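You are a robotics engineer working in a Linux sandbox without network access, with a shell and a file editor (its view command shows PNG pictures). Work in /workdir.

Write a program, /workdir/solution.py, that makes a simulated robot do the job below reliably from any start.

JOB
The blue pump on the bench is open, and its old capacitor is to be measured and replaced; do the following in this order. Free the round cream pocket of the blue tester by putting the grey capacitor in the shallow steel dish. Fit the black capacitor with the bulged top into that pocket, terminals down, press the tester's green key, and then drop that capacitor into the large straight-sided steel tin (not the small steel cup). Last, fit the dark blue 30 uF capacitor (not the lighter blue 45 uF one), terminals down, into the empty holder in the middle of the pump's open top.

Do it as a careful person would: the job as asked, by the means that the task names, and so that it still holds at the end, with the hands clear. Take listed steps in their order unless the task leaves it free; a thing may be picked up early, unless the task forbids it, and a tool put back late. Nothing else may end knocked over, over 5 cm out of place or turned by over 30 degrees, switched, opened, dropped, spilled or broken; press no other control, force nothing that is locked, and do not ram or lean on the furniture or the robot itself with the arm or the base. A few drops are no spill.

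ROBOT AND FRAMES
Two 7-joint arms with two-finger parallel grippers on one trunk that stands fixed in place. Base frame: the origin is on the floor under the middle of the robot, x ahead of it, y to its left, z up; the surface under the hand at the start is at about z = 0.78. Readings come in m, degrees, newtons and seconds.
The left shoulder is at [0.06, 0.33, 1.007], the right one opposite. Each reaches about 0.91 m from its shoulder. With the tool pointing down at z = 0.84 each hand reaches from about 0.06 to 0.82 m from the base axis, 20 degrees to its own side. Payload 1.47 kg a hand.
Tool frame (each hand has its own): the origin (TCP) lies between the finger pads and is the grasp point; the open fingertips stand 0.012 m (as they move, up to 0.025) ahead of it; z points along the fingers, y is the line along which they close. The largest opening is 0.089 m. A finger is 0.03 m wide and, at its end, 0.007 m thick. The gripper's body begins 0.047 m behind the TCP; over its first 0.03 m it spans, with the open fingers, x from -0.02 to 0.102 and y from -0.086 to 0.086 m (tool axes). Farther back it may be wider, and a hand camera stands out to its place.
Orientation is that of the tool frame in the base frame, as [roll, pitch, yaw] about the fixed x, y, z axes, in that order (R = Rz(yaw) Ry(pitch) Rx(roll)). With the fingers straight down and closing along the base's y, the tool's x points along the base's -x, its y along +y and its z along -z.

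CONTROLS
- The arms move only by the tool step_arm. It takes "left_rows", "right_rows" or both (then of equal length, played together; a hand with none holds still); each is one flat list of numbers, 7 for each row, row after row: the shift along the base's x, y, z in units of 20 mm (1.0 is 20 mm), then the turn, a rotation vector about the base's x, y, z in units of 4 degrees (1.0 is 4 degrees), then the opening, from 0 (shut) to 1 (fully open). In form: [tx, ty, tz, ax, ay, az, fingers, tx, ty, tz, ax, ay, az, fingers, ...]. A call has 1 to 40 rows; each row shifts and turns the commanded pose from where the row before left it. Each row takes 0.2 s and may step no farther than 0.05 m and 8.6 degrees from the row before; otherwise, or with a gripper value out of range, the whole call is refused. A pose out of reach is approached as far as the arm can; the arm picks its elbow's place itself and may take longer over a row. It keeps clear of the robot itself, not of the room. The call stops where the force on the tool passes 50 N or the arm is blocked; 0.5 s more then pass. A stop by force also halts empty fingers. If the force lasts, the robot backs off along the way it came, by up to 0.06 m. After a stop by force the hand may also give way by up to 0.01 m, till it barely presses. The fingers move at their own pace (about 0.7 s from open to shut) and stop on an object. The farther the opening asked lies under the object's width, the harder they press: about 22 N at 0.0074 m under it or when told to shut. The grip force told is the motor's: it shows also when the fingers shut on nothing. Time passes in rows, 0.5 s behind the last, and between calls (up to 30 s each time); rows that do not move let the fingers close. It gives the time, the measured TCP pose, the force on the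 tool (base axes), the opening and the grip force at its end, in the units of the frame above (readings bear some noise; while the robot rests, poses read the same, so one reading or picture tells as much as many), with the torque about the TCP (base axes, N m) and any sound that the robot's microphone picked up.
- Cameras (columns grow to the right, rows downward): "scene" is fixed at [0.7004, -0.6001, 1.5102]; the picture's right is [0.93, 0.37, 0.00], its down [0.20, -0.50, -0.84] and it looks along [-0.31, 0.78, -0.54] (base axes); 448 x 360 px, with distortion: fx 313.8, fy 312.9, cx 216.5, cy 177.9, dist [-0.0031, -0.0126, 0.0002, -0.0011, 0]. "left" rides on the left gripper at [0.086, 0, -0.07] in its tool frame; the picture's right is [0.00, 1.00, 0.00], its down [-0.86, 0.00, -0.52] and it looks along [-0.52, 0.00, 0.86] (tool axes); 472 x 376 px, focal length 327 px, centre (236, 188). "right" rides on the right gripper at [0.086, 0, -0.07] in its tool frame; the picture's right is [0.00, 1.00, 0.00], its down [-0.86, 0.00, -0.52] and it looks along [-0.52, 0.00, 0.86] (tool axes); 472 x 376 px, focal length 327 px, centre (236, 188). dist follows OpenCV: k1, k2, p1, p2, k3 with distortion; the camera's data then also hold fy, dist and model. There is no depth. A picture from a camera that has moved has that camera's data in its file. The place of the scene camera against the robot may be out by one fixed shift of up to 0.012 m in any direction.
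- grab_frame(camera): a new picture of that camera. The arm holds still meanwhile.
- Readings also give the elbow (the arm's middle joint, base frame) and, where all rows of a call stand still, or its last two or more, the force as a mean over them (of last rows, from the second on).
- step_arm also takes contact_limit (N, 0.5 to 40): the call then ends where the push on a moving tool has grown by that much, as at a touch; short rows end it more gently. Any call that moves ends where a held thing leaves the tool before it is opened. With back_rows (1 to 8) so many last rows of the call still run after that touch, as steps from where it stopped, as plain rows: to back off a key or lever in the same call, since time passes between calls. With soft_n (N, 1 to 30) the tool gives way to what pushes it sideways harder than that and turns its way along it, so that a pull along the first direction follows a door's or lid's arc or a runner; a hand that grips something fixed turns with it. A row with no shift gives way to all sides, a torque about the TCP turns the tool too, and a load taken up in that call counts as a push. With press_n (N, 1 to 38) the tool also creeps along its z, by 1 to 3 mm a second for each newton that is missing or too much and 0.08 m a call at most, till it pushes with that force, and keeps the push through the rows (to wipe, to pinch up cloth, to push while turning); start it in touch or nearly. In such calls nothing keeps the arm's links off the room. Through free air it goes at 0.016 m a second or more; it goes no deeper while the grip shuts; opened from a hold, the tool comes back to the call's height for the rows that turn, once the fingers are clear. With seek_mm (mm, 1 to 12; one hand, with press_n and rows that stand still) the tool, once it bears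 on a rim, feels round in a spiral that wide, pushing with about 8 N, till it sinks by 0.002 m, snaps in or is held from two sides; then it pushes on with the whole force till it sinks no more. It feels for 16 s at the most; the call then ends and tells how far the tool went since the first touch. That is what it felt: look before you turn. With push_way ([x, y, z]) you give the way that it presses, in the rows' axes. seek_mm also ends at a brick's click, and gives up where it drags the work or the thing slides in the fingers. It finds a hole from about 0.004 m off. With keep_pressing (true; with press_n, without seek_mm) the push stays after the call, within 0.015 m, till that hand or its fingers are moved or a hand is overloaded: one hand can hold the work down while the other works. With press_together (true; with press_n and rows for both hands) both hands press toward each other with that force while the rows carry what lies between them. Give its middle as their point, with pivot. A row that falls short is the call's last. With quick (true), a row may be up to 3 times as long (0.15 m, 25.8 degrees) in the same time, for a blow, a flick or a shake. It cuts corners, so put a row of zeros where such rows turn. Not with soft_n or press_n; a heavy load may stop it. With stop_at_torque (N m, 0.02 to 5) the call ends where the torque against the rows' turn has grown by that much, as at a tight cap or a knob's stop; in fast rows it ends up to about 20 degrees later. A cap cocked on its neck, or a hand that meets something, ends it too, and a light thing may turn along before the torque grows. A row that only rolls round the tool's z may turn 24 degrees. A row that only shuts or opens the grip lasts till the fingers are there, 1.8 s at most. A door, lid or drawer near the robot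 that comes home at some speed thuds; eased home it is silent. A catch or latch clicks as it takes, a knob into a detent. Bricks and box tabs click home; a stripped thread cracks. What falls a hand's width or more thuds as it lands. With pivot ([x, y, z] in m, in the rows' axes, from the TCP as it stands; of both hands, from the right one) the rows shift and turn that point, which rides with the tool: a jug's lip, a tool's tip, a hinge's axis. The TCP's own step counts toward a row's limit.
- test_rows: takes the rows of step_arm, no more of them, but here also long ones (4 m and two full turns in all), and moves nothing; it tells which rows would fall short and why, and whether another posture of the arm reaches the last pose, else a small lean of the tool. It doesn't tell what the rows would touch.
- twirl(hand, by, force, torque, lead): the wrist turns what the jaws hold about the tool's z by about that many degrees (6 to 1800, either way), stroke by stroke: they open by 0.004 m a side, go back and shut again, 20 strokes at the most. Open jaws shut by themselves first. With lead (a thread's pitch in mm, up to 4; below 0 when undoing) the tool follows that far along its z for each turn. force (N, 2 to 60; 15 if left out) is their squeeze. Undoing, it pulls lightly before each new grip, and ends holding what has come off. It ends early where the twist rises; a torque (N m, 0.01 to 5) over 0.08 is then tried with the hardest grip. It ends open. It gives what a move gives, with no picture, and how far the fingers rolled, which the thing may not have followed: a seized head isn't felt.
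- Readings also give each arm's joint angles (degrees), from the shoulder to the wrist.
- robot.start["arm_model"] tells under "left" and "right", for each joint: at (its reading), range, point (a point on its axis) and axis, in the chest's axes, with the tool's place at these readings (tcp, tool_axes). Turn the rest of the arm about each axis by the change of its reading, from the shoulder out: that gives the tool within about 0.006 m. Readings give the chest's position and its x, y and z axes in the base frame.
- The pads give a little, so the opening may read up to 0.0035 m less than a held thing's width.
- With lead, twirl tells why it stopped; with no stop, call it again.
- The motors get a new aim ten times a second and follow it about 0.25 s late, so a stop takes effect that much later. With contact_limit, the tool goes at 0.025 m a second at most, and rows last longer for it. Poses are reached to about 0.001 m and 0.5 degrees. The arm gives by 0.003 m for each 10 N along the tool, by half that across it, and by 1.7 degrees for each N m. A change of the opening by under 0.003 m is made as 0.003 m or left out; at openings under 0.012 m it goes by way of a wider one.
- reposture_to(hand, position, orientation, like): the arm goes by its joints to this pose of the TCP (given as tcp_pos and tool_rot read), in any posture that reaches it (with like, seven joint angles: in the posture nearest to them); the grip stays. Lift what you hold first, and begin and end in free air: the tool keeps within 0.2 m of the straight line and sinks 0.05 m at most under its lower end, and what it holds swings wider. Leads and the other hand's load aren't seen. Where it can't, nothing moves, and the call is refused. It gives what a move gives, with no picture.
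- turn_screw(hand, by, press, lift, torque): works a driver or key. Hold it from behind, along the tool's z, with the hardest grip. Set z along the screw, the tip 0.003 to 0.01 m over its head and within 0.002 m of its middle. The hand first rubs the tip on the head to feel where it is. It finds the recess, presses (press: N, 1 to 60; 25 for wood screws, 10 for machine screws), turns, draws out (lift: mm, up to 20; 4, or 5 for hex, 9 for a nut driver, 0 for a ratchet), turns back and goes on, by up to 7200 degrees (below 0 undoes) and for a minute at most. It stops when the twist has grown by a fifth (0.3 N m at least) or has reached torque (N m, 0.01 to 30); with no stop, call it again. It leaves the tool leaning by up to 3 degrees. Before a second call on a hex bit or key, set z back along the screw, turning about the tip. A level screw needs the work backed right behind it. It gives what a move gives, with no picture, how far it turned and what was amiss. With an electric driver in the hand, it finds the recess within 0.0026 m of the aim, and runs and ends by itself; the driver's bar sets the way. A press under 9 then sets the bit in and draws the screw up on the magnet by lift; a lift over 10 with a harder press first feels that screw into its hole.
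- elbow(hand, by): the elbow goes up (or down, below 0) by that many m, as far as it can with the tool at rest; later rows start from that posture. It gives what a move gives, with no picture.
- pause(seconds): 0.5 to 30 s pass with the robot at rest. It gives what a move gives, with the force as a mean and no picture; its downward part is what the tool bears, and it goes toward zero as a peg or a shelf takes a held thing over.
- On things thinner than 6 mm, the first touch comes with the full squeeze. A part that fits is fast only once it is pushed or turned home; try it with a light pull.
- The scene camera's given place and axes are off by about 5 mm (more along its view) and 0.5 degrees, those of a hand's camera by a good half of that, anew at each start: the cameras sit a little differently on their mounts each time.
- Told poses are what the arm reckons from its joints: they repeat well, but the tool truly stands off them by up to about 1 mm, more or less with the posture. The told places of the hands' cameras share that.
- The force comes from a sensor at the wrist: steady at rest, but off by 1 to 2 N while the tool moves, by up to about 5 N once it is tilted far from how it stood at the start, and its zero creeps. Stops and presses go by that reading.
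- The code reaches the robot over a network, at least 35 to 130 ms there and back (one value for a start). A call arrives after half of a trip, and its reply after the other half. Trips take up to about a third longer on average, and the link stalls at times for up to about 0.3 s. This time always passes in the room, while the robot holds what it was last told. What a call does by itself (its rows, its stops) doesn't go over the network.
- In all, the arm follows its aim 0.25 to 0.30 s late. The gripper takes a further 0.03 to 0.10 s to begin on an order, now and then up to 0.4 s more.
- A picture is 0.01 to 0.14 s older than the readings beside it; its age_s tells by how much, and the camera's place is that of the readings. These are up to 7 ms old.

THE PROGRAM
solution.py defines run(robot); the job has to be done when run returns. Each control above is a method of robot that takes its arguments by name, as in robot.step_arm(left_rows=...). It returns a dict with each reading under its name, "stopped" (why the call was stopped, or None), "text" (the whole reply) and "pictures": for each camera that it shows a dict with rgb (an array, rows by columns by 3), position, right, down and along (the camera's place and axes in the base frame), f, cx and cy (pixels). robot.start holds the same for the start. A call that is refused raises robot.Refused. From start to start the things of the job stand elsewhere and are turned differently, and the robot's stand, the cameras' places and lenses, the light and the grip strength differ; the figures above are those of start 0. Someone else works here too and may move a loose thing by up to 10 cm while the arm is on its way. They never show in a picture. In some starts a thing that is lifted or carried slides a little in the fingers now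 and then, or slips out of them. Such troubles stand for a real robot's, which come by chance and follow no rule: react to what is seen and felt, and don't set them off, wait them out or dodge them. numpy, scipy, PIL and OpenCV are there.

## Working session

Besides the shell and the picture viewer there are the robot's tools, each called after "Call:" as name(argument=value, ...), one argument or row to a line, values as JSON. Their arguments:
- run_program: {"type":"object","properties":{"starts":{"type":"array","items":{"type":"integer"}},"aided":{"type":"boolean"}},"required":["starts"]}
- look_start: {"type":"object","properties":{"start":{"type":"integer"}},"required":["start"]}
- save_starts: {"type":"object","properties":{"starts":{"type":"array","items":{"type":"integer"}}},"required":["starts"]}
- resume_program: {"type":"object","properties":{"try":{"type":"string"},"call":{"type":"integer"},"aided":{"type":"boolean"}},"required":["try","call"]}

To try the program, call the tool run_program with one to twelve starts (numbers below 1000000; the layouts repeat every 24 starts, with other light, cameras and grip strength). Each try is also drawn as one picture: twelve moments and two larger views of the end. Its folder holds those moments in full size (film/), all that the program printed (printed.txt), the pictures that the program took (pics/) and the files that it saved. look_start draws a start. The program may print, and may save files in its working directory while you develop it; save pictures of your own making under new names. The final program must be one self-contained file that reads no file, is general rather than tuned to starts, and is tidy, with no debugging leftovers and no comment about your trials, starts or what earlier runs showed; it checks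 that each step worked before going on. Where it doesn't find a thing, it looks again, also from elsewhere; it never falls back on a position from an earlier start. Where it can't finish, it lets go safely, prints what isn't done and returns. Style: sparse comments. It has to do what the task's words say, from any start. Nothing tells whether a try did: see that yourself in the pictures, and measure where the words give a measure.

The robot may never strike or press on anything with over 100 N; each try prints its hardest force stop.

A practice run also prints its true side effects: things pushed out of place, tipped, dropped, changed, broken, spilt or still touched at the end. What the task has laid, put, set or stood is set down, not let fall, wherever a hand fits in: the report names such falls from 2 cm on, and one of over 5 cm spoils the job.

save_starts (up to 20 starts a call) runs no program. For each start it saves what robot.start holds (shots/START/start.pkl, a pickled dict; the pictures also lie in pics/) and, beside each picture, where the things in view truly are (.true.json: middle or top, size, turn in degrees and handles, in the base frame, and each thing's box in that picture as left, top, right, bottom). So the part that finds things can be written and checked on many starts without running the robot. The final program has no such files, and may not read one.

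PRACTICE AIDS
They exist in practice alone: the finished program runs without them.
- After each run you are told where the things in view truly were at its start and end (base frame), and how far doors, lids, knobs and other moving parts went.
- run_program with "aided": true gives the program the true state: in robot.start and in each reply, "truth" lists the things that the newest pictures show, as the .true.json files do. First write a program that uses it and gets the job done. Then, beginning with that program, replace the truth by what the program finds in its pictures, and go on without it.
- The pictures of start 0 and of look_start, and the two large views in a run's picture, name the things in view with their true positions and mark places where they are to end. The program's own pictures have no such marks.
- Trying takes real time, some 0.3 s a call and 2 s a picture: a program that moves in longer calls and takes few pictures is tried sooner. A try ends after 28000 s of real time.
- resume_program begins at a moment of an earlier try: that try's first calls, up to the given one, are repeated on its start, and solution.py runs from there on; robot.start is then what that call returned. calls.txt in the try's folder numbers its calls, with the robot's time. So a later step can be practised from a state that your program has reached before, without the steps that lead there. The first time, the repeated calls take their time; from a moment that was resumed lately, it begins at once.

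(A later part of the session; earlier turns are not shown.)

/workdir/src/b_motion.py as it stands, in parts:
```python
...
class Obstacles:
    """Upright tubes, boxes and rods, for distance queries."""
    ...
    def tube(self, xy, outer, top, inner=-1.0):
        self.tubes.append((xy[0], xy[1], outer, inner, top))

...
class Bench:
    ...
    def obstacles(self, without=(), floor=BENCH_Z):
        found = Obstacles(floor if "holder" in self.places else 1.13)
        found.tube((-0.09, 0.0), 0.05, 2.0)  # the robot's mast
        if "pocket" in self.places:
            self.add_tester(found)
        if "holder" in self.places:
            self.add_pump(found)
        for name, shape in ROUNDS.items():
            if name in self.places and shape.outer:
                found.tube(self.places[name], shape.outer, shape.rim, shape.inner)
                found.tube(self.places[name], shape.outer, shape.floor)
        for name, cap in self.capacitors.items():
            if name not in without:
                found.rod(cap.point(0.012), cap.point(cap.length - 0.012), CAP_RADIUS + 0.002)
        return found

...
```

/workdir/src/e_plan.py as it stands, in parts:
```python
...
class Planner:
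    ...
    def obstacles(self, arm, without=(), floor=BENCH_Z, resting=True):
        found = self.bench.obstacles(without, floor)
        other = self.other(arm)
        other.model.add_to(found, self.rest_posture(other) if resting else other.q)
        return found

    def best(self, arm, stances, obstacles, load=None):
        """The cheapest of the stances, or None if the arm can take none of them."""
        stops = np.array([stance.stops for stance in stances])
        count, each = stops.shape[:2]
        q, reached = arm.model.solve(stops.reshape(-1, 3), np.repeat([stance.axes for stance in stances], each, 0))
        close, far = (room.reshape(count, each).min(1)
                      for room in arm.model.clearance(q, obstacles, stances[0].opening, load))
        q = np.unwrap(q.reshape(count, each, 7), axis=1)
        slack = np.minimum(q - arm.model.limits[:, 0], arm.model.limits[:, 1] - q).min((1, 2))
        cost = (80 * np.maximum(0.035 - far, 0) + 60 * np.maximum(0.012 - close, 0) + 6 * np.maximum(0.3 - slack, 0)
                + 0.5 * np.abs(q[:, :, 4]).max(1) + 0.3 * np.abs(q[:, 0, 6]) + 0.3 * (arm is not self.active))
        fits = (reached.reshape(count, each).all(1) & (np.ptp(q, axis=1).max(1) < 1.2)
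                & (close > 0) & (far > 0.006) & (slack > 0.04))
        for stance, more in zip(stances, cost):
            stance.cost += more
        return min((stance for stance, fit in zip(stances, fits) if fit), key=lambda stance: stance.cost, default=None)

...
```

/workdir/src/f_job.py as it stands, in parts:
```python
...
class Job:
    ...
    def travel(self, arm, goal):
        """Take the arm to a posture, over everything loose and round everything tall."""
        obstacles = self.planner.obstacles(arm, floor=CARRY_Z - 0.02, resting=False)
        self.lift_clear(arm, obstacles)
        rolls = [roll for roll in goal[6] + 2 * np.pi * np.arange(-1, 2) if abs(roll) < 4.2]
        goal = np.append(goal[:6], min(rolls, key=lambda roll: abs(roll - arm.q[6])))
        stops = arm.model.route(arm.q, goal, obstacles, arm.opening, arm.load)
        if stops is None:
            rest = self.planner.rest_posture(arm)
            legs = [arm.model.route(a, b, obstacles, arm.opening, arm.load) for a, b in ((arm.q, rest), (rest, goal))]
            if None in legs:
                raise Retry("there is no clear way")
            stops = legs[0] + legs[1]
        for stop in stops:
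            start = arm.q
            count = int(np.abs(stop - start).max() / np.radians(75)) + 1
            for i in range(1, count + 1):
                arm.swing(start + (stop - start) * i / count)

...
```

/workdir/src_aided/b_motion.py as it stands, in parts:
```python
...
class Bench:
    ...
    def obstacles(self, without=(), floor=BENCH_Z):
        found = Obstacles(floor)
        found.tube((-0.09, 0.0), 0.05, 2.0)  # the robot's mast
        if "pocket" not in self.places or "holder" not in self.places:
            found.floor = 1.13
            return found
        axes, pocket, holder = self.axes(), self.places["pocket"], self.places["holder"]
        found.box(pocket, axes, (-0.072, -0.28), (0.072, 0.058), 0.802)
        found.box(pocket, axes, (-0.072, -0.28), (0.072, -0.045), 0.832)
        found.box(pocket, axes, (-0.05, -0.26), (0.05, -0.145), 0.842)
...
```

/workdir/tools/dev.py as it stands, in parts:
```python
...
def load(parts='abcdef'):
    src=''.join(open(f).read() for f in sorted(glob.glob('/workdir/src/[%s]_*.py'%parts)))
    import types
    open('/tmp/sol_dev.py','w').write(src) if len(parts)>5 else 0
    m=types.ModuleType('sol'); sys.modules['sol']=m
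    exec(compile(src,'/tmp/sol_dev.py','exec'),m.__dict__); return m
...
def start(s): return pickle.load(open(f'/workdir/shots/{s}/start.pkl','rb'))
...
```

```bash
cd /workdir && python - <<'E'
import pickle
s=pickle.load(open('shots/0/start.pkl','rb'))
print(s['arm_model']['left']['range'], s['arm_model']['right']['range'])
print([k for k in s.keys()])
E
python - <<'E'
import re
p='/workdir/src/f_job.py'; s=open(p).read()
s=s.replace('''        rolls = [roll for roll in goal[6] + 2 * np.pi * np.arange(-1, 2) if abs(roll) < 4.2]
        goal = np.append(goal[:6], min(rolls, key=lambda roll: abs(roll - arm.q[6])))
''','')
open(p,'w').write(s)
p='/workdir/src/e_plan.py'; s=open(p).read()
s=s.replace("q = np.unwrap(q.reshape(count, each, 7), axis=1)","q = q.reshape(count, each, 7)")
open(p,'w').write(s)
E
cat tools/plan_test.py tools/dev.py tools/logs.py tools/vis.py tools/drop_dev.py
cat src/[a-f]_*.py tools/logger.py > solution.py
```

```text
[[-175.0, 175.0], [-116.0, 118.0], [-175.0, 175.0], [-3.0, 181.0], [-175.0, 175.0], [-95.0, 178.0], [-175.0, 175.0]] [[-175.0, 175.0], [-116.0, 118.0], [-175.0, 175.0], [-3.0, 181.0], [-175.0, 175.0], [-95.0, 178.0], [-175.0, 175.0]]
['stopped', 'text', 'time_s', 'left_tcp_pos', 'left_tool_rot', 'left_wrist_force', 'left_torque', 'left_opening', 'left_grip_force', 'left_joint angles', 'left_elbow', 'right_tcp_pos', 'right_tool_rot', 'right_wrist_force', 'right_torque', 'right_opening', 'right_grip_force', 'right_joint angles', 'right_elbow', 'chest position', 'chest axes', 'pictures', 'arm_model']
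import os; os.environ['OMP_NUM_THREADS']=os.environ['OPENBLAS_NUM_THREADS']='1'
import sys,time; sys.path.insert(0,'tools')
from dev import *
S=load('abcdef')
class Fake:
    class Refused(Exception): pass
    def __init__(s,st): s.start=st
def setup(s):
    st=start(s); P=truth(s)
    J=S.Job(Fake(st))
    for n in ('dish','tin','pocket','key','holder'): J.bench.places[n]=P[n]
    for n in S.CAP_LENGTH: J.bench.capacitors[n]=S.Capacitor(n,S.at_height(P[n],.801 if n=='grey' else .78),S.UP)
    J.planner.homes=list(P.values())
    return J,P
def say(J,p):
    if p is None: return 'NONE'
    put=J.planner.put_stance(p.arm,p.load,p.target)
    return f"{p.arm.hand[0]} t{np.degrees(np.arctan2(p.load.axis[0],-p.load.axis[2])):3.0f} {p.stance.cost:.1f}+{put.cost:.1f}"+(' SPOT' if p.target=='spot' else '')+(' narrow' if p.stance.opening<.06 else '')
if __name__=='__main__':
  for s in range(int(sys.argv[1]),24,2):
    J,P=setup(s); out=[]; t=time.time()
    for n,tg in (('grey','dish'),('black','pocket'),('black','tin'),('blue','holder')):
        p=J.planner.plan(J.bench.capacitors[n],tg); out.append(say(J,p))
        if p: J.planner.active=p.arm
        J.bench.capacitors[n]=S.Capacitor(n,S.at_height(P[tg],S.ROUNDS[tg].floor),S.UP)
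        if tg=='pocket': out.append('key '+str([round(k.cost,1) if k else None for k in map(J.planner.key_stance,J.arms)]))
    print(s,' | '.join(out).replace('np.float64',''),round(time.time()-t,1),flush=True)
import sys,pickle,json,glob,numpy as np
np.set_printoptions(precision=4,suppress=True,linewidth=160)
def load(parts='abcdef'):
    src=''.join(open(f).read() for f in sorted(glob.glob('/workdir/src/[%s]_*.py'%parts)))
    import types
    open('/tmp/sol_dev.py','w').write(src) if len(parts)>5 else 0
    m=types.ModuleType('sol'); sys.modules['sol']=m
    exec(compile(src,'/tmp/sol_dev.py','exec'),m.__dict__); return m
NAMES={'grey':'grey used capacitor','black':'bulged capacitor','blue':'new dark blue thirty microfarad capacitor','dish':'nut dish','tin':'scrap tin','pocket':'pocket of the capacitor tester','key':'green test key','holder':'blue pump capacitor holder'}
def start(s): return pickle.load(open(f'/workdir/shots/{s}/start.pkl','rb'))
def truth(s):
    T={}
    for c in ['scene','right','left']:
        for t in json.load(open(f'/workdir/shots/{s}/pics/000_{c}.true.json'))['things']: T[t['name']]=t
    P={k:np.array((T[n].get('centre') or T[n]['top'])[:2]) for k,n in NAMES.items() if n in T}
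    v=(P['pocket']-P['key']); v/=np.linalg.norm(v); a=np.round(np.arctan2(v[1],v[0])/(np.pi/4))*np.pi/4; v=np.array([np.cos(a),np.sin(a)]); u=np.array([v[1],-v[0]])
    P['holder']=P['pocket']-0.1*u+0.325*v
    return P
import pickle,glob,numpy as np
def runs(pat='runs/00[4-9]_start*'):
    return [p for p in sorted(glob.glob(pat+'/log.pkl')) if '005_' not in p]
def frames(path):
    L=pickle.load(open(path,'rb')); last=dict(L[0][2]); out=[]
    for i,(name,kw,r,st) in enumerate(L):
        if 'left_tcp_pos' in r or 'right_tcp_pos' in r: last.update({k:v for k,v in r.items() if k not in('pictures','truth')})
        for cam,p in (r.get('pictures') or {}).items():
            T=r.get('truth',[]); T=T['things'] if isinstance(T,dict) else T
            out.append(dict(i=i,cam=cam,pic=p,read=dict(last),truth={t['name']:t for t in T},st='/'.join(st[2::-1]),start=L[0][2]))
    return out
import os; os.environ['OMP_NUM_THREADS']=os.environ['OPENBLAS_NUM_THREADS']='1'
import sys,time; sys.path.insert(0,'tools')
from logs import *; from dev import *; from mont import mont; import cv2
from scipy.spatial.transform import Rotation as Ro
cv2.setNumThreads(1)
np.set_printoptions(precision=2,suppress=True,linewidth=170)
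S=load('abc')
def pose(read,h): return np.array(read[h+'_tcp_pos']),Ro.from_euler('xyz',read[h+'_tool_rot'],degrees=True).as_matrix()
def views(path,ncal=3):
    F=[f for f in frames(path) if f['cam']!='scene']; cams={h:S.Camera() for h in('left','right')}
    for f in F:
        h=f['cam']; o=f['read'][h+'_opening']; f['opening']=o
        if o>.087 and len(cams[h].fingers)<ncal: cams[h].calibrate(f['pic'])
        f['view']=S.View(f['pic'],cams[h],*pose(f['read'],h)); f['view'].cover_fingers(o)
    return F,cams
def start_views(s):
    st=start(s); V=[]
    for h in('left','right'):
        c=S.Camera(); c.calibrate(st['pictures'][h]); v=S.View(st['pictures'][h],c,*pose(st,h)); v.cover_fingers(.0887); v.rgb=st['pictures'][h]['rgb']; V.append(v)
    return V
def draw(rgb,view,pts,k=2,col=(255,0,0),im=None):
    if im is None: im=cv2.resize(rgb,None,fx=k,fy=k,interpolation=cv2.INTER_CUBIC)
    for p in view.project(pts): cv2.circle(im,tuple(np.int32(((p+.5)*k-.5)*16)),14,col,-1,cv2.LINE_AA,4)
    return im
def cap_pts(view,cap):
    p,_=S.capacitor_outline(cap.name)(cap.axes.T@(view.place-cap.foot)); return p@cap.axes.T+cap.foot
def crop(im,view,X,half,k=2):
    c=np.int32(view.project(np.array(X))*k); im=cv2.copyMakeBorder(im,half,half,half,half,0); c=np.clip(c,0,[im.shape[1]-2*half-1,im.shape[0]-2*half-1]); return im[c[1]:c[1]+2*half,c[0]:c[0]+2*half].copy()

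def _work(self):
    self.eyes.survey()
    rng=np.random.default_rng(int(abs(self.arms[0].tcp[0])*1e4))
    def survey():
      for arm in self.arms:
        middle = (self.bench.places["pocket"] + self.bench.places["tin"]) / 2
        self.use(arm)
        self.look_at(arm, at_height(middle, 0.8), Stance(0, arm.model.bearing(middle), LEVEL_VIEW), 0.58)
    survey()
    for name,target in (("grey","dish"),("black","pocket"),("blue","holder")):
      try:
        arm,stance=self.plan_transfer(self.bench.capacitors[name],target)
        self.pick(arm,name,stance)
        tilt=stance.tilt
        st,=self.put_stances(arm,name,target,[tilt])
        goal=self.put_passes(target,st)[-1]
        if name=="blue":
            arm.move(at_height(arm.aim,arm.aim[2]+rng.uniform(.05,.2)))
            way=unit(at_height(goal-arm.aim,0))*.03
        else: way=(goal-arm.aim)*rng.uniform(.3,.8)
        n=max(int(np.linalg.norm(way)/.03),2)
        row=[float(v) for v in way/n/.02]+[0,0,0]
        arm.note(self.robot.step_arm(**{arm.hand+"_rows":(row+[0])*(n-1)+(row+[.7])*2})); arm.aim=arm.tcp; arm.load=None
        arm.grip(FULL_OPENING); self.robot.pause(seconds=3)
        self.eyes.look(arm); self.eyes.take(self.robot.grab_frame(camera="scene"))
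        t=self.eyes.T[NAMES[name]]; print(name,np.round(arm.tcp,3),t['centre'],t['tilt'])
        c=np.array(t['centre'])
        for d,dy,tl in ((.4,0,LEVEL_VIEW),(.24,0,LEVEL_VIEW),(.24,.7,.1),(.24,-.7,.9)):
            self.look_at(arm,c,Stance(0,arm.model.bearing(c)+dy,tl),d)
      except Retry as e: print(name,e); arm.load=None
    survey()
    self.rest(self.active); self.robot.grab_frame(camera="scene")
Job.work=_work
```

Call:
run_program(
  starts=[24,25,26,27],
  aided=true,
)

```text
start 24: the program ran to its end; ended at 0 s after 0 calls; force stops 0; side effects: none; picture: runs/009_start24/film.png
truly, at the start (base frame, m): grey used capacitor middle [0.65, 0.065, 0.843], turned -90.0 degrees; nut dish middle [0.393, -0.124, 0.801], turned -157.0 degrees; bulged capacitor middle [0.477, 0.111, 0.825], turned -15.0 degrees; pocket of the capacitor tester top [0.65, 0.065, 0.801], turned -90.0 degrees; green test key middle [0.65, -0.03, 0.836], slid to -0.0 (shut 0.0, open 0.004); scrap tin middle [0.257, 0.345, 0.825], turned 114.0 degrees; new dark blue thirty microfarad capacitor middle [0.464, 0.181, 0.822], turned 154.0 degrees; blue pump capacitor holder top [0.55, 0.39, 1.049], turned -90.0 degrees; blue pump cord middle [0.596, 0.241, 0.923]
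truly, at the end (base frame, m): grey used capacitor middle [0.65, 0.065, 0.843], turned -90.0 degrees; nut dish middle [0.393, -0.124, 0.801], turned -157.0 degrees; bulged capacitor middle [0.477, 0.111, 0.825], turned -15.0 degrees; pocket of the capacitor tester top [0.65, 0.065, 0.801], turned -90.0 degrees; green test key middle [0.65, -0.03, 0.836], slid to -0.0 (shut 0.0, open 0.004); scrap tin middle [0.257, 0.345, 0.825], turned 114.0 degrees; new dark blue thirty microfarad capacitor middle [0.464, 0.181, 0.822], turned 154.0 degrees; blue pump capacitor holder top [0.55, 0.39, 1.049], turned -90.0 degrees; blue pump cord middle [0.596, 0.241, 0.923]
truly, parts that move: green test key slides from 0 (shut) to 4 (open) mm: -0 at the start, -0 to -0 on the way, -0 at the end
no view from here: the place is out of reach
no view from here: the place is out of reach
no view from here: the place is out of reach
no view from here: the place is out of reach
no view from here: the place is out of reach
no view from here: the place is out of reach
no view from here: the place is out of reach
no view from here: the place is out of reach
no view from here: the place is out of reach
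no view from here: the place is out of reach
no view from here: the place is out of reach
no view from here: the place is out of reach
Giving up: the holder cannot be found.
there is no clear way
there is no clear way
there is no clear way
Not done: find the things on the bench; put the grey capacitor in the dish; fit the black capacitor into the tester; press the green key; drop the black capacitor into the tin; fit the dark blue capacitor into the pump.

start 25: the program ran to its end; ended at 167 s after 113 calls; force stops 0; side effects: none; picture: runs/009_start25/film.png
truly, at the start (base frame, m): grey used capacitor middle [0.65, -0.135, 0.843], turned -90.0 degrees; nut dish middle [0.323, -0.287, 0.801], turned 3.0 degrees; bulged capacitor middle [0.475, -0.119, 0.825], turned 122.0 degrees; pocket of the capacitor tester top [0.65, -0.135, 0.801], turned -90.0 degrees; green test key middle [0.65, -0.23, 0.836], slid to -0.0 (shut 0.0, open 0.004); scrap tin middle [0.293, 0.092, 0.825], turned 159.0 degrees; new dark blue thirty microfarad capacitor middle [0.424, -0.029, 0.822], turned -119.0 degrees; blue pump capacitor holder top [0.55, 0.19, 1.049], turned -90.0 degrees; blue submersible pump middle [0.548, 0.151, 0.947], turned -90.0 degrees; blue pump cord middle [0.596, 0.041, 0.923]
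truly, at the end (base frame, m): grey used capacitor middle [0.323, -0.287, 0.836], turned -172.0 degrees; nut dish middle [0.323, -0.287, 0.801], turned 3.0 degrees; bulged capacitor middle [0.292, 0.09, 0.829], turned -142.0 degrees; pocket of the capacitor tester top [0.65, -0.135, 0.801], turned -90.0 degrees; green test key middle [0.65, -0.23, 0.836], slid to -0.0 (shut 0.0, open 0.004); scrap tin middle [0.293, 0.092, 0.825], turned 159.0 degrees; new dark blue thirty microfarad capacitor middle [0.549, 0.189, 1.091], turned -119.0 degrees; blue pump capacitor holder top [0.55, 0.19, 1.049], turned -90.0 degrees
truly, parts that move: green test key slides from 0 (shut) to 4 (open) mm: -0 at the start, -0 to 3.4 on the way, -0 at the end; blue pump impeller turns from 0 (shut) to 360 (open) degrees: 0 at the start, 0 to 0 on the way, 0 at the end; orange breaker lever turns from -32 (shut) to 32 (open) degrees: -32 at the start, -32 to -32 on the way, -32 at the end
The job is done.

start 26: the program ran to its end; ended at 0 s after 0 calls; force stops 0; side effects: none; picture: runs/009_start26/film.png
truly, at the start (base frame, m): grey used capacitor middle [0.8, 0.215, 0.843], turned -90.0 degrees; nut dish middle [0.501, 0.011, 0.801], turned -99.0 degrees; bulged capacitor middle [0.501, 0.179, 0.825], turned 90.0 degrees; pocket of the capacitor tester top [0.8, 0.215, 0.801], turned -90.0 degrees; green test key middle [0.8, 0.12, 0.836], slid to -0.0 (shut 0.0, open 0.004); scrap tin middle [0.437, 0.508, 0.825], turned -55.0 degrees; new dark blue thirty microfarad capacitor middle [0.571, 0.372, 0.822], turned 90.0 degrees
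truly, at the end (base frame, m): grey used capacitor middle [0.8, 0.215, 0.843], turned -90.0 degrees; nut dish middle [0.501, 0.011, 0.801], turned -99.0 degrees; bulged capacitor middle [0.501, 0.179, 0.825], turned 90.0 degrees; pocket of the capacitor tester top [0.8, 0.215, 0.801], turned -90.0 degrees; green test key middle [0.8, 0.12, 0.836], slid to -0.0 (shut 0.0, open 0.004); scrap tin middle [0.437, 0.508, 0.825], turned -55.0 degrees; new dark blue thirty microfarad capacitor middle [0.571, 0.372, 0.822], turned 90.0 degrees
truly, parts that move: green test key slides from 0 (shut) to 4 (open) mm: -0 at the start, -0 to -0 on the way, -0 at the end
no view from here: the place is out of reach
no view from here: the place is out of reach
no view from here: the place is out of reach
no view from here: the place is out of reach
no view from here: the place is out of reach
no view from here: the place is out of reach
no view from here: the place is out of reach
no view from here: the place is out of reach
no view from here: the place is out of reach
no view from here: the place is out of reach
no view from here: the place is out of reach
no view from here: the place is out of reach
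Giving up: the holder cannot be found.
there is no clear way
there is no clear way
there is no clear way
Not done: find the things on the bench; put the grey capacitor in the dish; fit the black capacitor into the tester; press the green key; drop the black capacitor into the tin; fit the dark blue capacitor into the pump.

start 27: the program ran to its end; ended at 0 s after 0 calls; force stops 0; side effects: none; picture: runs/009_start27/film.png
truly, at the start (base frame, m): grey used capacitor middle [0.7, 0.215, 0.843], turned -90.0 degrees; nut dish middle [0.565, 0.045, 0.801], turned -99.0 degrees; bulged capacitor middle [0.564, 0.222, 0.825], turned -35.0 degrees; pocket of the capacitor tester top [0.7, 0.215, 0.801], turned -90.0 degrees; green test key middle [0.7, 0.12, 0.836], slid to -0.0 (shut 0.0, open 0.004); scrap tin middle [0.322, 0.533, 0.825], turned -108.0 degrees; new dark blue thirty microfarad capacitor middle [0.417, 0.389, 0.822], turned -77.0 degrees
truly, at the end (base frame, m): grey used capacitor middle [0.7, 0.215, 0.843], turned -90.0 degrees; nut dish middle [0.565, 0.045, 0.801], turned -99.0 degrees; bulged capacitor middle [0.564, 0.222, 0.825], turned -35.0 degrees; pocket of the capacitor tester top [0.7, 0.215, 0.801], turned -90.0 degrees; green test key middle [0.7, 0.12, 0.836], slid to -0.0 (shut 0.0, open 0.004); scrap tin middle [0.322, 0.533, 0.825], turned -108.0 degrees; new dark blue thirty microfarad capacitor middle [0.417, 0.389, 0.822], turned -77.0 degrees
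truly, parts that move: green test key slides from 0 (shut) to 4 (open) mm: -0 at the start, -0 to -0 on the way, -0 at the end
no view from here: the place is out of reach
no view from here: the place is out of reach
no view from here: the place is out of reach
no view from here: the place is out of reach
no view from here: the place is out of reach
no view from here: the place is out of reach
no view from here: the place is out of reach
no view from here: the place is out of reach
no view from here: the place is out of reach
no view from here: the place is out of reach
no view from here: the place is out of reach
no view from here: the place is out of reach
Giving up: the holder cannot be found.
there is no clear way
there is no clear way
there is no clear way
Not done: find the things on the bench; put the grey capacitor in the dish; fit the black capacitor into the tester; press the green key; drop the black capacitor into the tin; fit the dark blue capacitor into the pump.
```

```bash
cd /workdir && python - <<'E'
p='/workdir/src/b_motion.py'; s=open(p).read()
s=s.replace('''found = Obstacles(floor if "holder" in self.places else 1.13)''','''found = Obstacles(floor)''')
open(p,'w').write(s)
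p='/workdir/src/e_plan.py'; s=open(p).read()
s=s.replace('''        found = self.bench.obstacles(without, floor)
        other = self.other(arm)
''','''        found = self.bench.obstacles(without, floor)
        if "holder" not in self.bench.places:  # the pump may stand anywhere
            found.tube(arm.model.shoulder, 2.0, 1.13, 0.2)
        other = self.other(arm)
''')
open(p,'w').write(s)
E
cat src/[a-f]_*.py tools/logger.py > solution.py; cat runs/009_start25/trace.txt | cut -c1-190
```

```text
1 9.1 travel/swing/order r [0.3328, -0.3993, 1.2741] [170.8, -5.7, 65.5] F [-0.2, -0.1, 0.1] o 0.0887 0.0  
2 11.3 travel/swing/order r [0.2271, -0.5295, 1.3002] [-179.8, -20.0, -50.1] F [-0.2, -0.1, 0.0] o 0.0887 0.0  
3 13.4 travel/swing/order l [0.4403, -0.0176, 1.2037] [-171.9, 4.7, -112.7] F [-0.3, 0.1, -0.4] o 0.0887 0.2  
4 15.5 travel/swing/order l [0.5424, -0.0792, 1.1275] [-162.6, -10.0, -51.6] F [0.0, 0.0, -0.2] o 0.0887 0.0  
5 17.6 travel/swing/order l [0.6158, -0.1408, 1.0362] [179.8, -30.9, 7.9] F [-0.3, 0.1, -0.3] o 0.0887 0.0  
6 grab_frame pick/look_at/look left #6
7 20.0 travel/swing/order l [0.6501, -0.1367, 0.9525] [179.8, -30.9, 15.1] F [-0.4, -0.2, -0.4] o 0.0887 0.1  
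8 grab_frame transfer/pick/look left #8
9 21.9 pick/move/order l [0.6506, -0.1349, 0.9291] [179.8, -30.9, 15.1] F [-0.5, 0.2, -0.4] o 0.066 0.1  
10 25.8 pick/move/order l [0.6502, -0.1354, 0.8706] [179.8, -30.9, 15.1] F [-0.3, -0.1, -0.2] o 0.066 0.0  
11 grab_frame transfer/pick/look left #11
12 27.3 grip/move/order l [0.6503, -0.1354, 0.8706] [179.7, -30.9, 15.2] F [-0.2, -0.1, -0.5] o 0.04 21.9  
13 grab_frame transfer/pick/look left #13
14 29.2 pick/move/order l [0.6504, -0.135, 0.9109] [179.8, -30.9, 15.2] F [-0.6, 0.0, -1.4] o 0.04 21.7  
15 30.9 lift_clear/move/order l [0.6502, -0.1352, 0.9796] [179.8, -30.8, 15.1] F [0.0, 0.1, -2.2] o 0.04 22.4  
16 33.3 travel/swing/order l [0.305, -0.2431, 0.9743] [-179.9, -30.5, -66.8] F [-0.6, 0.2, -1.8] o 0.04 21.9  
17 grab_frame transfer/put/look left #17
18 34.6 lower/move/order l [0.3224, -0.2876, 0.9743] [-179.8, -30.7, -66.8] F [-0.7, 0.2, -1.3] o 0.04 21.7  
19 38.1 lower/move/order l [0.3223, -0.288, 0.9028] [-179.8, -30.7, -66.8] F [-0.7, 0.1, -1.8] o 0.04 21.1  
20 grab_frame transfer/put/look left #20
21 39.4 lower/move/order l [0.3237, -0.2875, 0.8969] [-179.9, -30.8, -66.8] F [-0.5, 0.3, -1.3] o 0.04 21.4  
22 41.8 put/move/order l [0.323, -0.2879, 0.8638] [-179.9, -30.8, -66.8] F [-0.5, -0.6, -0.4] o 0.04 21.5 CONTACT 
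23 43.2 grip/move/order l [0.323, -0.2879, 0.8639] [-179.9, -30.8, -66.8] F [-0.7, -0.1, -0.5] o 0.066 0.1  
24 45.2 put/move/order l [0.3233, -0.2877, 0.9847] [-179.9, -30.8, -66.8] F [-0.9, 0.0, -0.5] o 0.066 0.0  
25 grab_frame <lambda>/transfer/look left #25
26 49.7 travel/swing/order l [0.4493, -0.0937, 1.0154] [180.0, -31.2, -45.1] F [-0.7, 0.2, -0.6] o 0.066 0.0  
27 51.7 grip/move/order l [0.45, -0.0933, 1.0152] [180.0, -31.2, -45.1] F [-0.6, 0.2, -0.8] o 0.0887 0.0  
28 grab_frame pick/look_at/look left #28
29 53.2 travel/swing/order l [0.4744, -0.1197, 0.9456] [180.0, -31.1, -45.2] F [-1.2, 0.1, -0.7] o 0.0887 0.1  
30 grab_frame transfer/pick/look left #30
31 54.4 pick/move/order l [0.4745, -0.1198, 0.9074] [180.0, -31.2, -45.2] F [-0.9, -0.1, -0.7] o 0.066 0.1  
32 57.4 pick/move/order l [0.475, -0.1191, 0.8478] [180.0, -31.2, -45.2] F [-0.7, 0.4, -0.9] o 0.066 0.1  
33 grab_frame transfer/pick/look left #33
34 58.9 grip/move/order l [0.4751, -0.119, 0.8477] [180.0, -31.2, -45.2] F [-0.7, 0.1, -0.9] o 0.0403 21.6  
35 grab_frame transfer/pick/look left #35
36 60.8 pick/move/order l [0.4755, -0.119, 0.8872] [180.0, -31.2, -45.2] F [-0.6, 0.0, -1.6] o 0.0403 22.0  
37 62.7 lift_clear/move/order l [0.4754, -0.119, 0.9785] [180.0, -31.2, -45.2] F [-0.8, -0.2, -1.8] o 0.0403 21.6  
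38 64.8 travel/swing/order l [0.6015, -0.1419, 0.9722] [-179.7, -31.0, 6.4] F [-0.3, -0.7, -1.7] o 0.0403 21.8  
39 grab_frame transfer/put/look left #39
40 66.2 lower/move/order l [0.6498, -0.136, 0.9715] [179.9, -30.9, 6.7] F [-0.5, -0.2, -1.4] o 0.0403 22.1  
41 69.2 lower/move/order l [0.6497, -0.1348, 0.9141] [-180.0, -30.9, 6.7] F [-0.5, 0.0, -1.5] o 0.0403 21.9  
42 grab_frame transfer/put/look left #42
43 70.4 lower/move/order l [0.6499, -0.135, 0.9071] [-180.0, -30.9, 6.7] F [-0.4, -0.2, -1.7] o 0.0403 22.1  
44 73.1 put/move/order l [0.6506, -0.1356, 0.8686] [179.9, -31.0, 6.7] F [-0.2, -0.2, -0.4] o 0.0403 22.2 CONTACT 
45 74.3 grip/move/order l [0.6496, -0.1354, 0.8685] [179.9, -31.0, 6.7] F [-0.5, 0.0, -0.4] o 0.0657 0.0  
46 76.1 put/move/order l [0.6493, -0.1353, 0.9815] [179.9, -30.9, 6.7] F [-0.4, 0.2, -0.6] o 0.0657 0.1  
47 grab_frame <lambda>/transfer/look left #47
48 79.0 travel/swing/order l [0.5977, 0.4144, 1.2213] [-179.2, -22.4, 33.7] F [0.1, 0.2, -0.7] o 0.0657 0.1  
49 80.8 travel/swing/order l [0.2271, 0.5286, 1.3] [179.9, -20.3, 50.0] F [0.0, 0.2, -0.1] o 0.0657 0.0  
50 83.7 travel/swing/order r [0.637, -0.2334, 0.9626] [-179.8, -20.0, 9.6] F [0.5, -0.8, -0.3] o 0.0887 0.0  
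51 grab_frame press_key/look_at/look right #51
52 86.4 grip/move/order r [0.6375, -0.2323, 0.9624] [-179.8, -20.0, 9.6] F [0.5, -0.3, -0.3] o 0.0 17.2  
53 87.4 travel/swing/order r [0.6552, -0.2284, 0.9303] [-179.8, -20.0, 9.6] F [0.2, -0.5, -0.2] o 0.0 18.1  
54 88.6 press_key/move/order r [0.6549, -0.2286, 0.8788] [-179.8, -20.0, 9.6] F [0.1, -0.1, -0.3] o 0.0 18.3  
55 90.0 press_key/move/order r [0.6553, -0.2283, 0.8703] [-179.8, -20.0, 9.6] F [0.7, -0.1, 0.4] o 0.0 16.0 CONTACT 
56 91.0 press_key/move/order r [0.6554, -0.2283, 0.8702] [-179.8, -20.0, 9.6] F [-1.5, -0.8, 4.8] o 0.0 16.3  
57 92.0 press_key/move/order r [0.6553, -0.2283, 0.8701] [-179.8, -20.2, 9.6] F [-1.6, -0.3, 7.8] o 0.0 15.7  
58 93.1 press_key/move/order r [0.6554, -0.2283, 0.8696] [-179.8, -20.3, 9.6] F [-3.8, -0.9, 11.7] o 0.0 15.6  
59 94.1 press_key/move/order r [0.6552, -0.2283, 0.8694] [-179.8, -20.7, 9.6] F [-0.7, -0.3, 12.7] o 0.0 16.3  
60 95.1 press_key/move/order r [0.655, -0.2283, 0.8686] [-179.9, -20.7, 9.6] F [-2.7, -0.8, 16.7] o 0.0 16.2  
61 96.1 press_key/move/order r [0.6549, -0.2283, 0.8681] [-179.8, -20.9, 9.6] F [-2.5, -0.4, 18.9] o 0.0 15.6  
62 97.1 press_key/move/order r [0.6549, -0.2285, 0.8674] [-179.8, -21.1, 9.6] F [-2.4, 0.0, 22.0] o 0.0 16.3  {'heard': 'click'}
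63 98.2 press_key/move/order r [0.6548, -0.2285, 0.8669] [-179.9, -21.4, 9.6] F [-0.8, -0.6, 24.3] o 0.0 16.2  
64 99.2 press_key/move/order r [0.6547, -0.2284, 0.8665] [-179.8, -21.6, 9.6] F [-0.5, -0.1, 26.8] o 0.0 16.1  
65 100.8 press_key/move/order r [0.6542, -0.2284, 0.9294] [-179.8, -20.0, 9.6] F [0.4, -0.2, -0.2] o 0.0 18.0  
66 105.3 travel/swing/order r [0.6153, -0.1451, 1.0368] [179.8, -31.1, 14.8] F [0.5, -0.2, 0.4] o 0.0 17.5  
67 107.2 grip/move/order r [0.6157, -0.1456, 1.0359] [179.8, -31.1, 15.1] F [0.8, -0.3, -0.2] o 0.0887 0.0  
68 grab_frame pick/look_at/look right #68
69 108.6 travel/swing/order r [0.6496, -0.1355, 0.9489] [179.8, -31.0, 15.1] F [0.8, -0.5, -0.6] o 0.0887 0.1  
70 grab_frame transfer/pick/look right #70
71 109.7 pick/move/order r [0.6504, -0.1358, 0.9284] [179.8, -31.0, 15.1] F [0.4, 0.0, -0.2] o 0.066 0.1  
72 112.7 pick/move/order r [0.6499, -0.1357, 0.8674] [179.8, -31.0, 15.1] F [0.2, 0.1, 0.1] o 0.066 0.0  
73 grab_frame transfer/pick/look right #73
74 114.3 grip/move/order r [0.65, -0.1357, 0.8678] [179.8, -31.0, 15.1] F [0.1, -0.1, 0.4] o 0.0403 21.5  
75 grab_frame transfer/pick/look right #75
76 115.9 pick/move/order r [0.6502, -0.1358, 0.9083] [179.8, -31.0, 15.1] F [1.2, 0.0, -1.3] o 0.0403 21.8  
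77 117.7 lift_clear/move/order r [0.6502, -0.1361, 0.9782] [179.8, -31.0, 15.1] F [0.5, -0.1, -1.1] o 0.0403 22.3  
78 120.1 travel/swing/order r [0.3877, 0.0057, 0.9998] [180.0, -31.1, 45.9] F [1.0, 0.1, -1.4] o 0.0403 21.4  
79 122.0 travel/swing/order r [0.2675, 0.0441, 0.9708] [179.8, -30.7, 61.1] F [1.1, 0.2, -1.4] o 0.0403 21.8  
80 grab_frame transfer/put/look right #80
81 123.4 lower/move/order r [0.2913, 0.0906, 0.9699] [180.0, -31.2, 61.0] F [0.5, 0.0, -0.8] o 0.0403 21.7  
82 124.9 lower/move/order r [0.2912, 0.0895, 0.9477] [180.0, -31.3, 61.0] F [0.8, 0.3, -0.8] o 0.0403 22.0  
83 grab_frame transfer/put/look right #83
84 126.3 lower/move/order r [0.2919, 0.09, 0.9407] [180.0, -31.3, 61.0] F [1.3, 0.5, -0.8] o 0.0403 21.8  
85 129.0 put/move/order r [0.2913, 0.0898, 0.8874] [180.0, -31.3, 61.0] F [0.7, 0.2, -1.3] o 0.0403 22.4  
86 130.2 grip/move/order r [0.2914, 0.0898, 0.8875] [180.0, -31.3, 61.0] F [1.1, 0.0, -0.1] o 0.0657 0.1  
87 131.8 put/move/order r [0.2915, 0.0899, 0.9807] [180.0, -31.3, 61.0] F [0.8, 0.5, -0.1] o 0.0657 0.0  
88 grab_frame <lambda>/transfer/look right #88
89 135.5 travel/swing/order r [0.3789, -0.0748, 1.0069] [-179.7, -40.3, 45.0] F [0.9, 0.6, -0.5] o 0.0657 0.2  
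90 136.9 grip/move/order r [0.3791, -0.0742, 1.0071] [-179.8, -40.0, 44.8] F [1.1, 0.5, -0.2] o 0.0887 0.1  
91 grab_frame pick/look_at/look right #91
92 138.7 travel/swing/order r [0.4245, -0.0289, 0.9448] [179.8, -39.9, 45.1] F [1.2, 0.6, 0.3] o 0.0887 0.0  
93 grab_frame transfer/pick/look right #93
94 139.8 pick/move/order r [0.4249, -0.03, 0.9177] [179.9, -40.0, 45.0] F [1.1, 0.2, -0.1] o 0.0657 0.0  
95 142.8 pick/move/order r [0.4246, -0.0291, 0.8574] [179.9, -40.0, 45.1] F [1.6, 0.0, 0.3] o 0.0657 0.1  
96 grab_frame transfer/pick/look right #96
97 144.4 grip/move/order r [0.4246, -0.0292, 0.8575] [179.8, -40.0, 45.1] F [1.5, 0.1, 0.2] o 0.0397 21.6  
98 grab_frame transfer/pick/look right #98
99 146.0 pick/move/order r [0.4246, -0.0299, 0.8972] [179.8, -40.0, 45.1] F [1.0, -0.1, -1.2] o 0.0397 21.7  
100 148.0 lift_clear/move/order r [0.4248, -0.0301, 0.9876] [179.8, -40.0, 45.1] F [1.8, 0.2, -1.2] o 0.0397 21.7  
101 150.8 travel/swing/order r [0.4333, 0.0476, 1.3197] [180.0, -39.7, 45.5] F [1.3, 0.7, -1.5] o 0.0397 22.1  
102 151.9 travel/swing/order r [0.5112, 0.1489, 1.2058] [-179.9, -39.7, 46.5] F [1.6, 0.9, -1.3] o 0.0397 21.8  
103 grab_frame transfer/put/look right #103
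104 153.4 lower/move/order r [0.5491, 0.1901, 1.2065] [-179.9, -39.8, 46.5] F [1.2, 0.0, -0.9] o 0.0397 22.0  
105 154.9 lower/move/order r [0.5493, 0.1899, 1.1827] [-179.9, -39.7, 46.5] F [1.0, 0.4, -0.9] o 0.0397 21.8  
106 grab_frame transfer/put/look right #106
107 156.2 lower/move/order r [0.5497, 0.1904, 1.1757] [179.7, -38.8, 46.7] F [1.1, 0.0, -1.1] o 0.0397 22.2  
108 159.3 put/move/order r [0.5497, 0.1898, 1.127] [179.8, -39.0, 46.6] F [1.4, 0.0, 1.0] o 0.0397 22.1 CONTACT 
109 160.7 grip/move/order r [0.5497, 0.1899, 1.127] [179.8, -39.0, 46.6] F [1.5, 0.3, 0.3] o 0.0657 0.1  
110 162.5 put/move/order r [0.5493, 0.1904, 1.2155] [179.8, -39.0, 46.6] F [1.2, 0.5, 0.2] o 0.0657 0.1  
111 grab_frame <lambda>/transfer/look right #111
112 164.5 travel/swing/order r [0.5589, -0.3433, 1.3048] [178.8, -29.3, -1.4] F [0.8, 0.0, 0.1] o 0.0657 0.0  
113 167.0 travel/swing/order r [0.2283, -0.5297, 1.3006] [-179.9, -20.1, -50.1] F [0.5, -0.7, -0.4] o 0.0657 0.0  
```

Call:
run_program(
  starts=[24,26,27,28],
  aided=true,
)

```text
start 24: the program ran to its end; ended at 284 s after 166 calls; force stops 0; side effects: none; picture: runs/010_start24/film.png
truly, at the start (base frame, m): grey used capacitor middle [0.65, 0.065, 0.843], turned -90.0 degrees; nut dish middle [0.393, -0.124, 0.801], turned -157.0 degrees; bulged capacitor middle [0.477, 0.111, 0.825], turned -15.0 degrees; pocket of the capacitor tester top [0.65, 0.065, 0.801], turned -90.0 degrees; green test key middle [0.65, -0.03, 0.836], slid to -0.0 (shut 0.0, open 0.004); scrap tin middle [0.257, 0.345, 0.825], turned 114.0 degrees; new dark blue thirty microfarad capacitor middle [0.464, 0.181, 0.822], turned 154.0 degrees; blue pump capacitor holder top [0.55, 0.39, 1.049], turned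 -90.0 degrees; blue pump cord middle [0.596, 0.241, 0.923]
truly, at the end (base frame, m): grey used capacitor middle [0.393, -0.123, 0.836], turned -144.0 degrees; nut dish middle [0.393, -0.124, 0.801], turned -157.0 degrees; bulged capacitor middle [0.271, 0.364, 0.832], turned 116.0 degrees; pocket of the capacitor tester top [0.65, 0.065, 0.801], turned -90.0 degrees; green test key middle [0.65, -0.03, 0.836], slid to -0.0 (shut 0.0, open 0.004); scrap tin middle [0.257, 0.346, 0.825], turned 114.0 degrees; new dark blue thirty microfarad capacitor middle [0.55, 0.39, 1.091], turned 53.0 degrees
truly, parts that move: green test key slides from 0 (shut) to 4 (open) mm: -0 at the start, -0 to 3.4 on the way, -0 at the end; blue pump impeller turns from 0 (shut) to 360 (open) degrees: 0 at the start, 0 to 0 on the way, 0 at the end; orange breaker lever turns from -32 (shut) to 32 (open) degrees: -32 at the start, -32 to -32 on the way, -32 at the end; right bench drawer slides from 0 (shut) to 330 (open) mm: 0 at the start, 0 to 0 on the way, 0 at the end
the grey capacitor is not where it was
the black capacitor is not where it was
The job is done.

start 26: the program ran to its end; ended at 159 s after 115 calls; force stops 0; side effects: none; picture: runs/010_start26/film.png
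truly, at the start (base frame, m): grey used capacitor middle [0.8, 0.215, 0.843], turned -90.0 degrees; nut dish middle [0.501, 0.011, 0.801], turned -99.0 degrees; bulged capacitor middle [0.501, 0.179, 0.825], turned 90.0 degrees; pocket of the capacitor tester top [0.8, 0.215, 0.801], turned -90.0 degrees; green test key middle [0.8, 0.12, 0.836], slid to -0.0 (shut 0.0, open 0.004); scrap tin middle [0.437, 0.508, 0.825], turned -55.0 degrees; new dark blue thirty microfarad capacitor middle [0.571, 0.372, 0.822], turned 90.0 degrees
truly, at the end (base frame, m): grey used capacitor middle [0.502, 0.011, 0.836], turned -112.0 degrees; nut dish middle [0.501, 0.011, 0.801], turned -99.0 degrees; bulged capacitor middle [0.438, 0.508, 0.829], turned 137.0 degrees; pocket of the capacitor tester top [0.8, 0.215, 0.801], turned -90.0 degrees; green test key middle [0.8, 0.12, 0.836], slid to -0.0 (shut 0.0, open 0.004); scrap tin middle [0.437, 0.508, 0.825], turned -55.0 degrees; new dark blue thirty microfarad capacitor middle [0.7, 0.54, 1.091], turned 94.0 degrees
truly, parts that move: green test key slides from 0 (shut) to 4 (open) mm: -0 at the start, -0 to 3.3 on the way, -0 at the end; blue pump impeller turns from 0 (shut) to 360 (open) degrees: 0 at the start, 0 to 0 on the way, 0 at the end; right bench drawer slides from 0 (shut) to 330 (open) mm: 0 at the start, 0 to 0 on the way, 0 at the end
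The job is done.

start 27: the program ran to its end; ended at 160 s after 109 calls; force stops 0; side effects: none; picture: runs/010_start27/film.png
truly, at the start (base frame, m): grey used capacitor middle [0.7, 0.215, 0.843], turned -90.0 degrees; nut dish middle [0.565, 0.045, 0.801], turned -99.0 degrees; bulged capacitor middle [0.564, 0.222, 0.825], turned -35.0 degrees; pocket of the capacitor tester top [0.7, 0.215, 0.801], turned -90.0 degrees; green test key middle [0.7, 0.12, 0.836], slid to -0.0 (shut 0.0, open 0.004); scrap tin middle [0.322, 0.533, 0.825], turned -108.0 degrees; new dark blue thirty microfarad capacitor middle [0.417, 0.389, 0.822], turned -77.0 degrees
truly, at the end (base frame, m): grey used capacitor middle [0.565, 0.045, 0.836], turned -105.0 degrees; nut dish middle [0.565, 0.045, 0.801], turned -99.0 degrees; bulged capacitor middle [0.322, 0.533, 0.829], turned -8.0 degrees; pocket of the capacitor tester top [0.7, 0.215, 0.801], turned -90.0 degrees; green test key middle [0.7, 0.12, 0.836], slid to -0.0 (shut 0.0, open 0.004); scrap tin middle [0.322, 0.533, 0.825], turned -108.0 degrees; new dark blue thirty microfarad capacitor middle [0.602, 0.541, 1.091], turned -41.0 degrees
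truly, parts that move: green test key slides from 0 (shut) to 4 (open) mm: -0 at the start, -0 to 3.8 on the way, -0 at the end; orange breaker lever turns from -32 (shut) to 32 (open) degrees: -32 at the start, -32 to -32 on the way, -32 at the end; blue pump impeller turns from 0 (shut) to 360 (open) degrees: 0 at the start, 0 to 0 on the way, 0 at the end; right bench drawer slides from 0 (shut) to 330 (open) mm: 0 at the start, 0 to 0 on the way, 0 at the end
The job is done.

start 28: the program ran to its end; ended at 191 s after 140 calls; force stops 0; side effects: none; picture: runs/010_start28/film.png
truly, at the start (base frame, m): grey used capacitor middle [0.85, -0.035, 0.843], turned -90.0 degrees; nut dish middle [0.524, -0.199, 0.801], turned 116.0 degrees; bulged capacitor middle [0.633, -0.024, 0.825], turned 35.0 degrees; pocket of the capacitor tester top [0.85, -0.035, 0.801], turned -90.0 degrees; green test key middle [0.85, -0.13, 0.836], slid to -0.0 (shut 0.0, open 0.004); scrap tin middle [0.464, 0.341, 0.825], turned 167.0 degrees; new dark blue thirty microfarad capacitor middle [0.524, 0.125, 0.822], turned 65.0 degrees; blue pump capacitor holder top [0.75, 0.29, 1.049], turned -90.0 degrees
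truly, at the end (base frame, m): grey used capacitor middle [0.524, -0.2, 0.836], turned -89.0 degrees; nut dish middle [0.524, -0.199, 0.801], turned 116.0 degrees; bulged capacitor middle [0.467, 0.346, 0.829], turned 68.0 degrees; pocket of the capacitor tester top [0.85, -0.035, 0.801], turned -90.0 degrees; green test key middle [0.85, -0.13, 0.836], slid to -0.0 (shut 0.0, open 0.004); scrap tin middle [0.464, 0.341, 0.825], turned 167.0 degrees; new dark blue thirty microfarad capacitor middle [0.749, 0.29, 1.091], turned 92.0 degrees; blue pump capacitor holder top [0.75, 0.29, 1.049], turned -90.0 degrees
truly, parts that move: green test key slides from 0 (shut) to 4 (open) mm: -0 at the start, -0 to 2.8 on the way, -0 at the end; orange breaker lever turns from -32 (shut) to 32 (open) degrees: -32 at the start, -32 to -32 on the way, -32 at the end; blue pump impeller turns from 0 (shut) to 360 (open) degrees: 0 at the start, 0 to 0 on the way, 0 at the end; right bench drawer slides from 0 (shut) to 330 (open) mm: 0 at the start, 0 to 0 on the way, 0 at the end
a move was cut short: stopped in row 2 (right hand): the arm was blocked (hand on something outside); the commanded pose is now the measured one
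The job is done.
```

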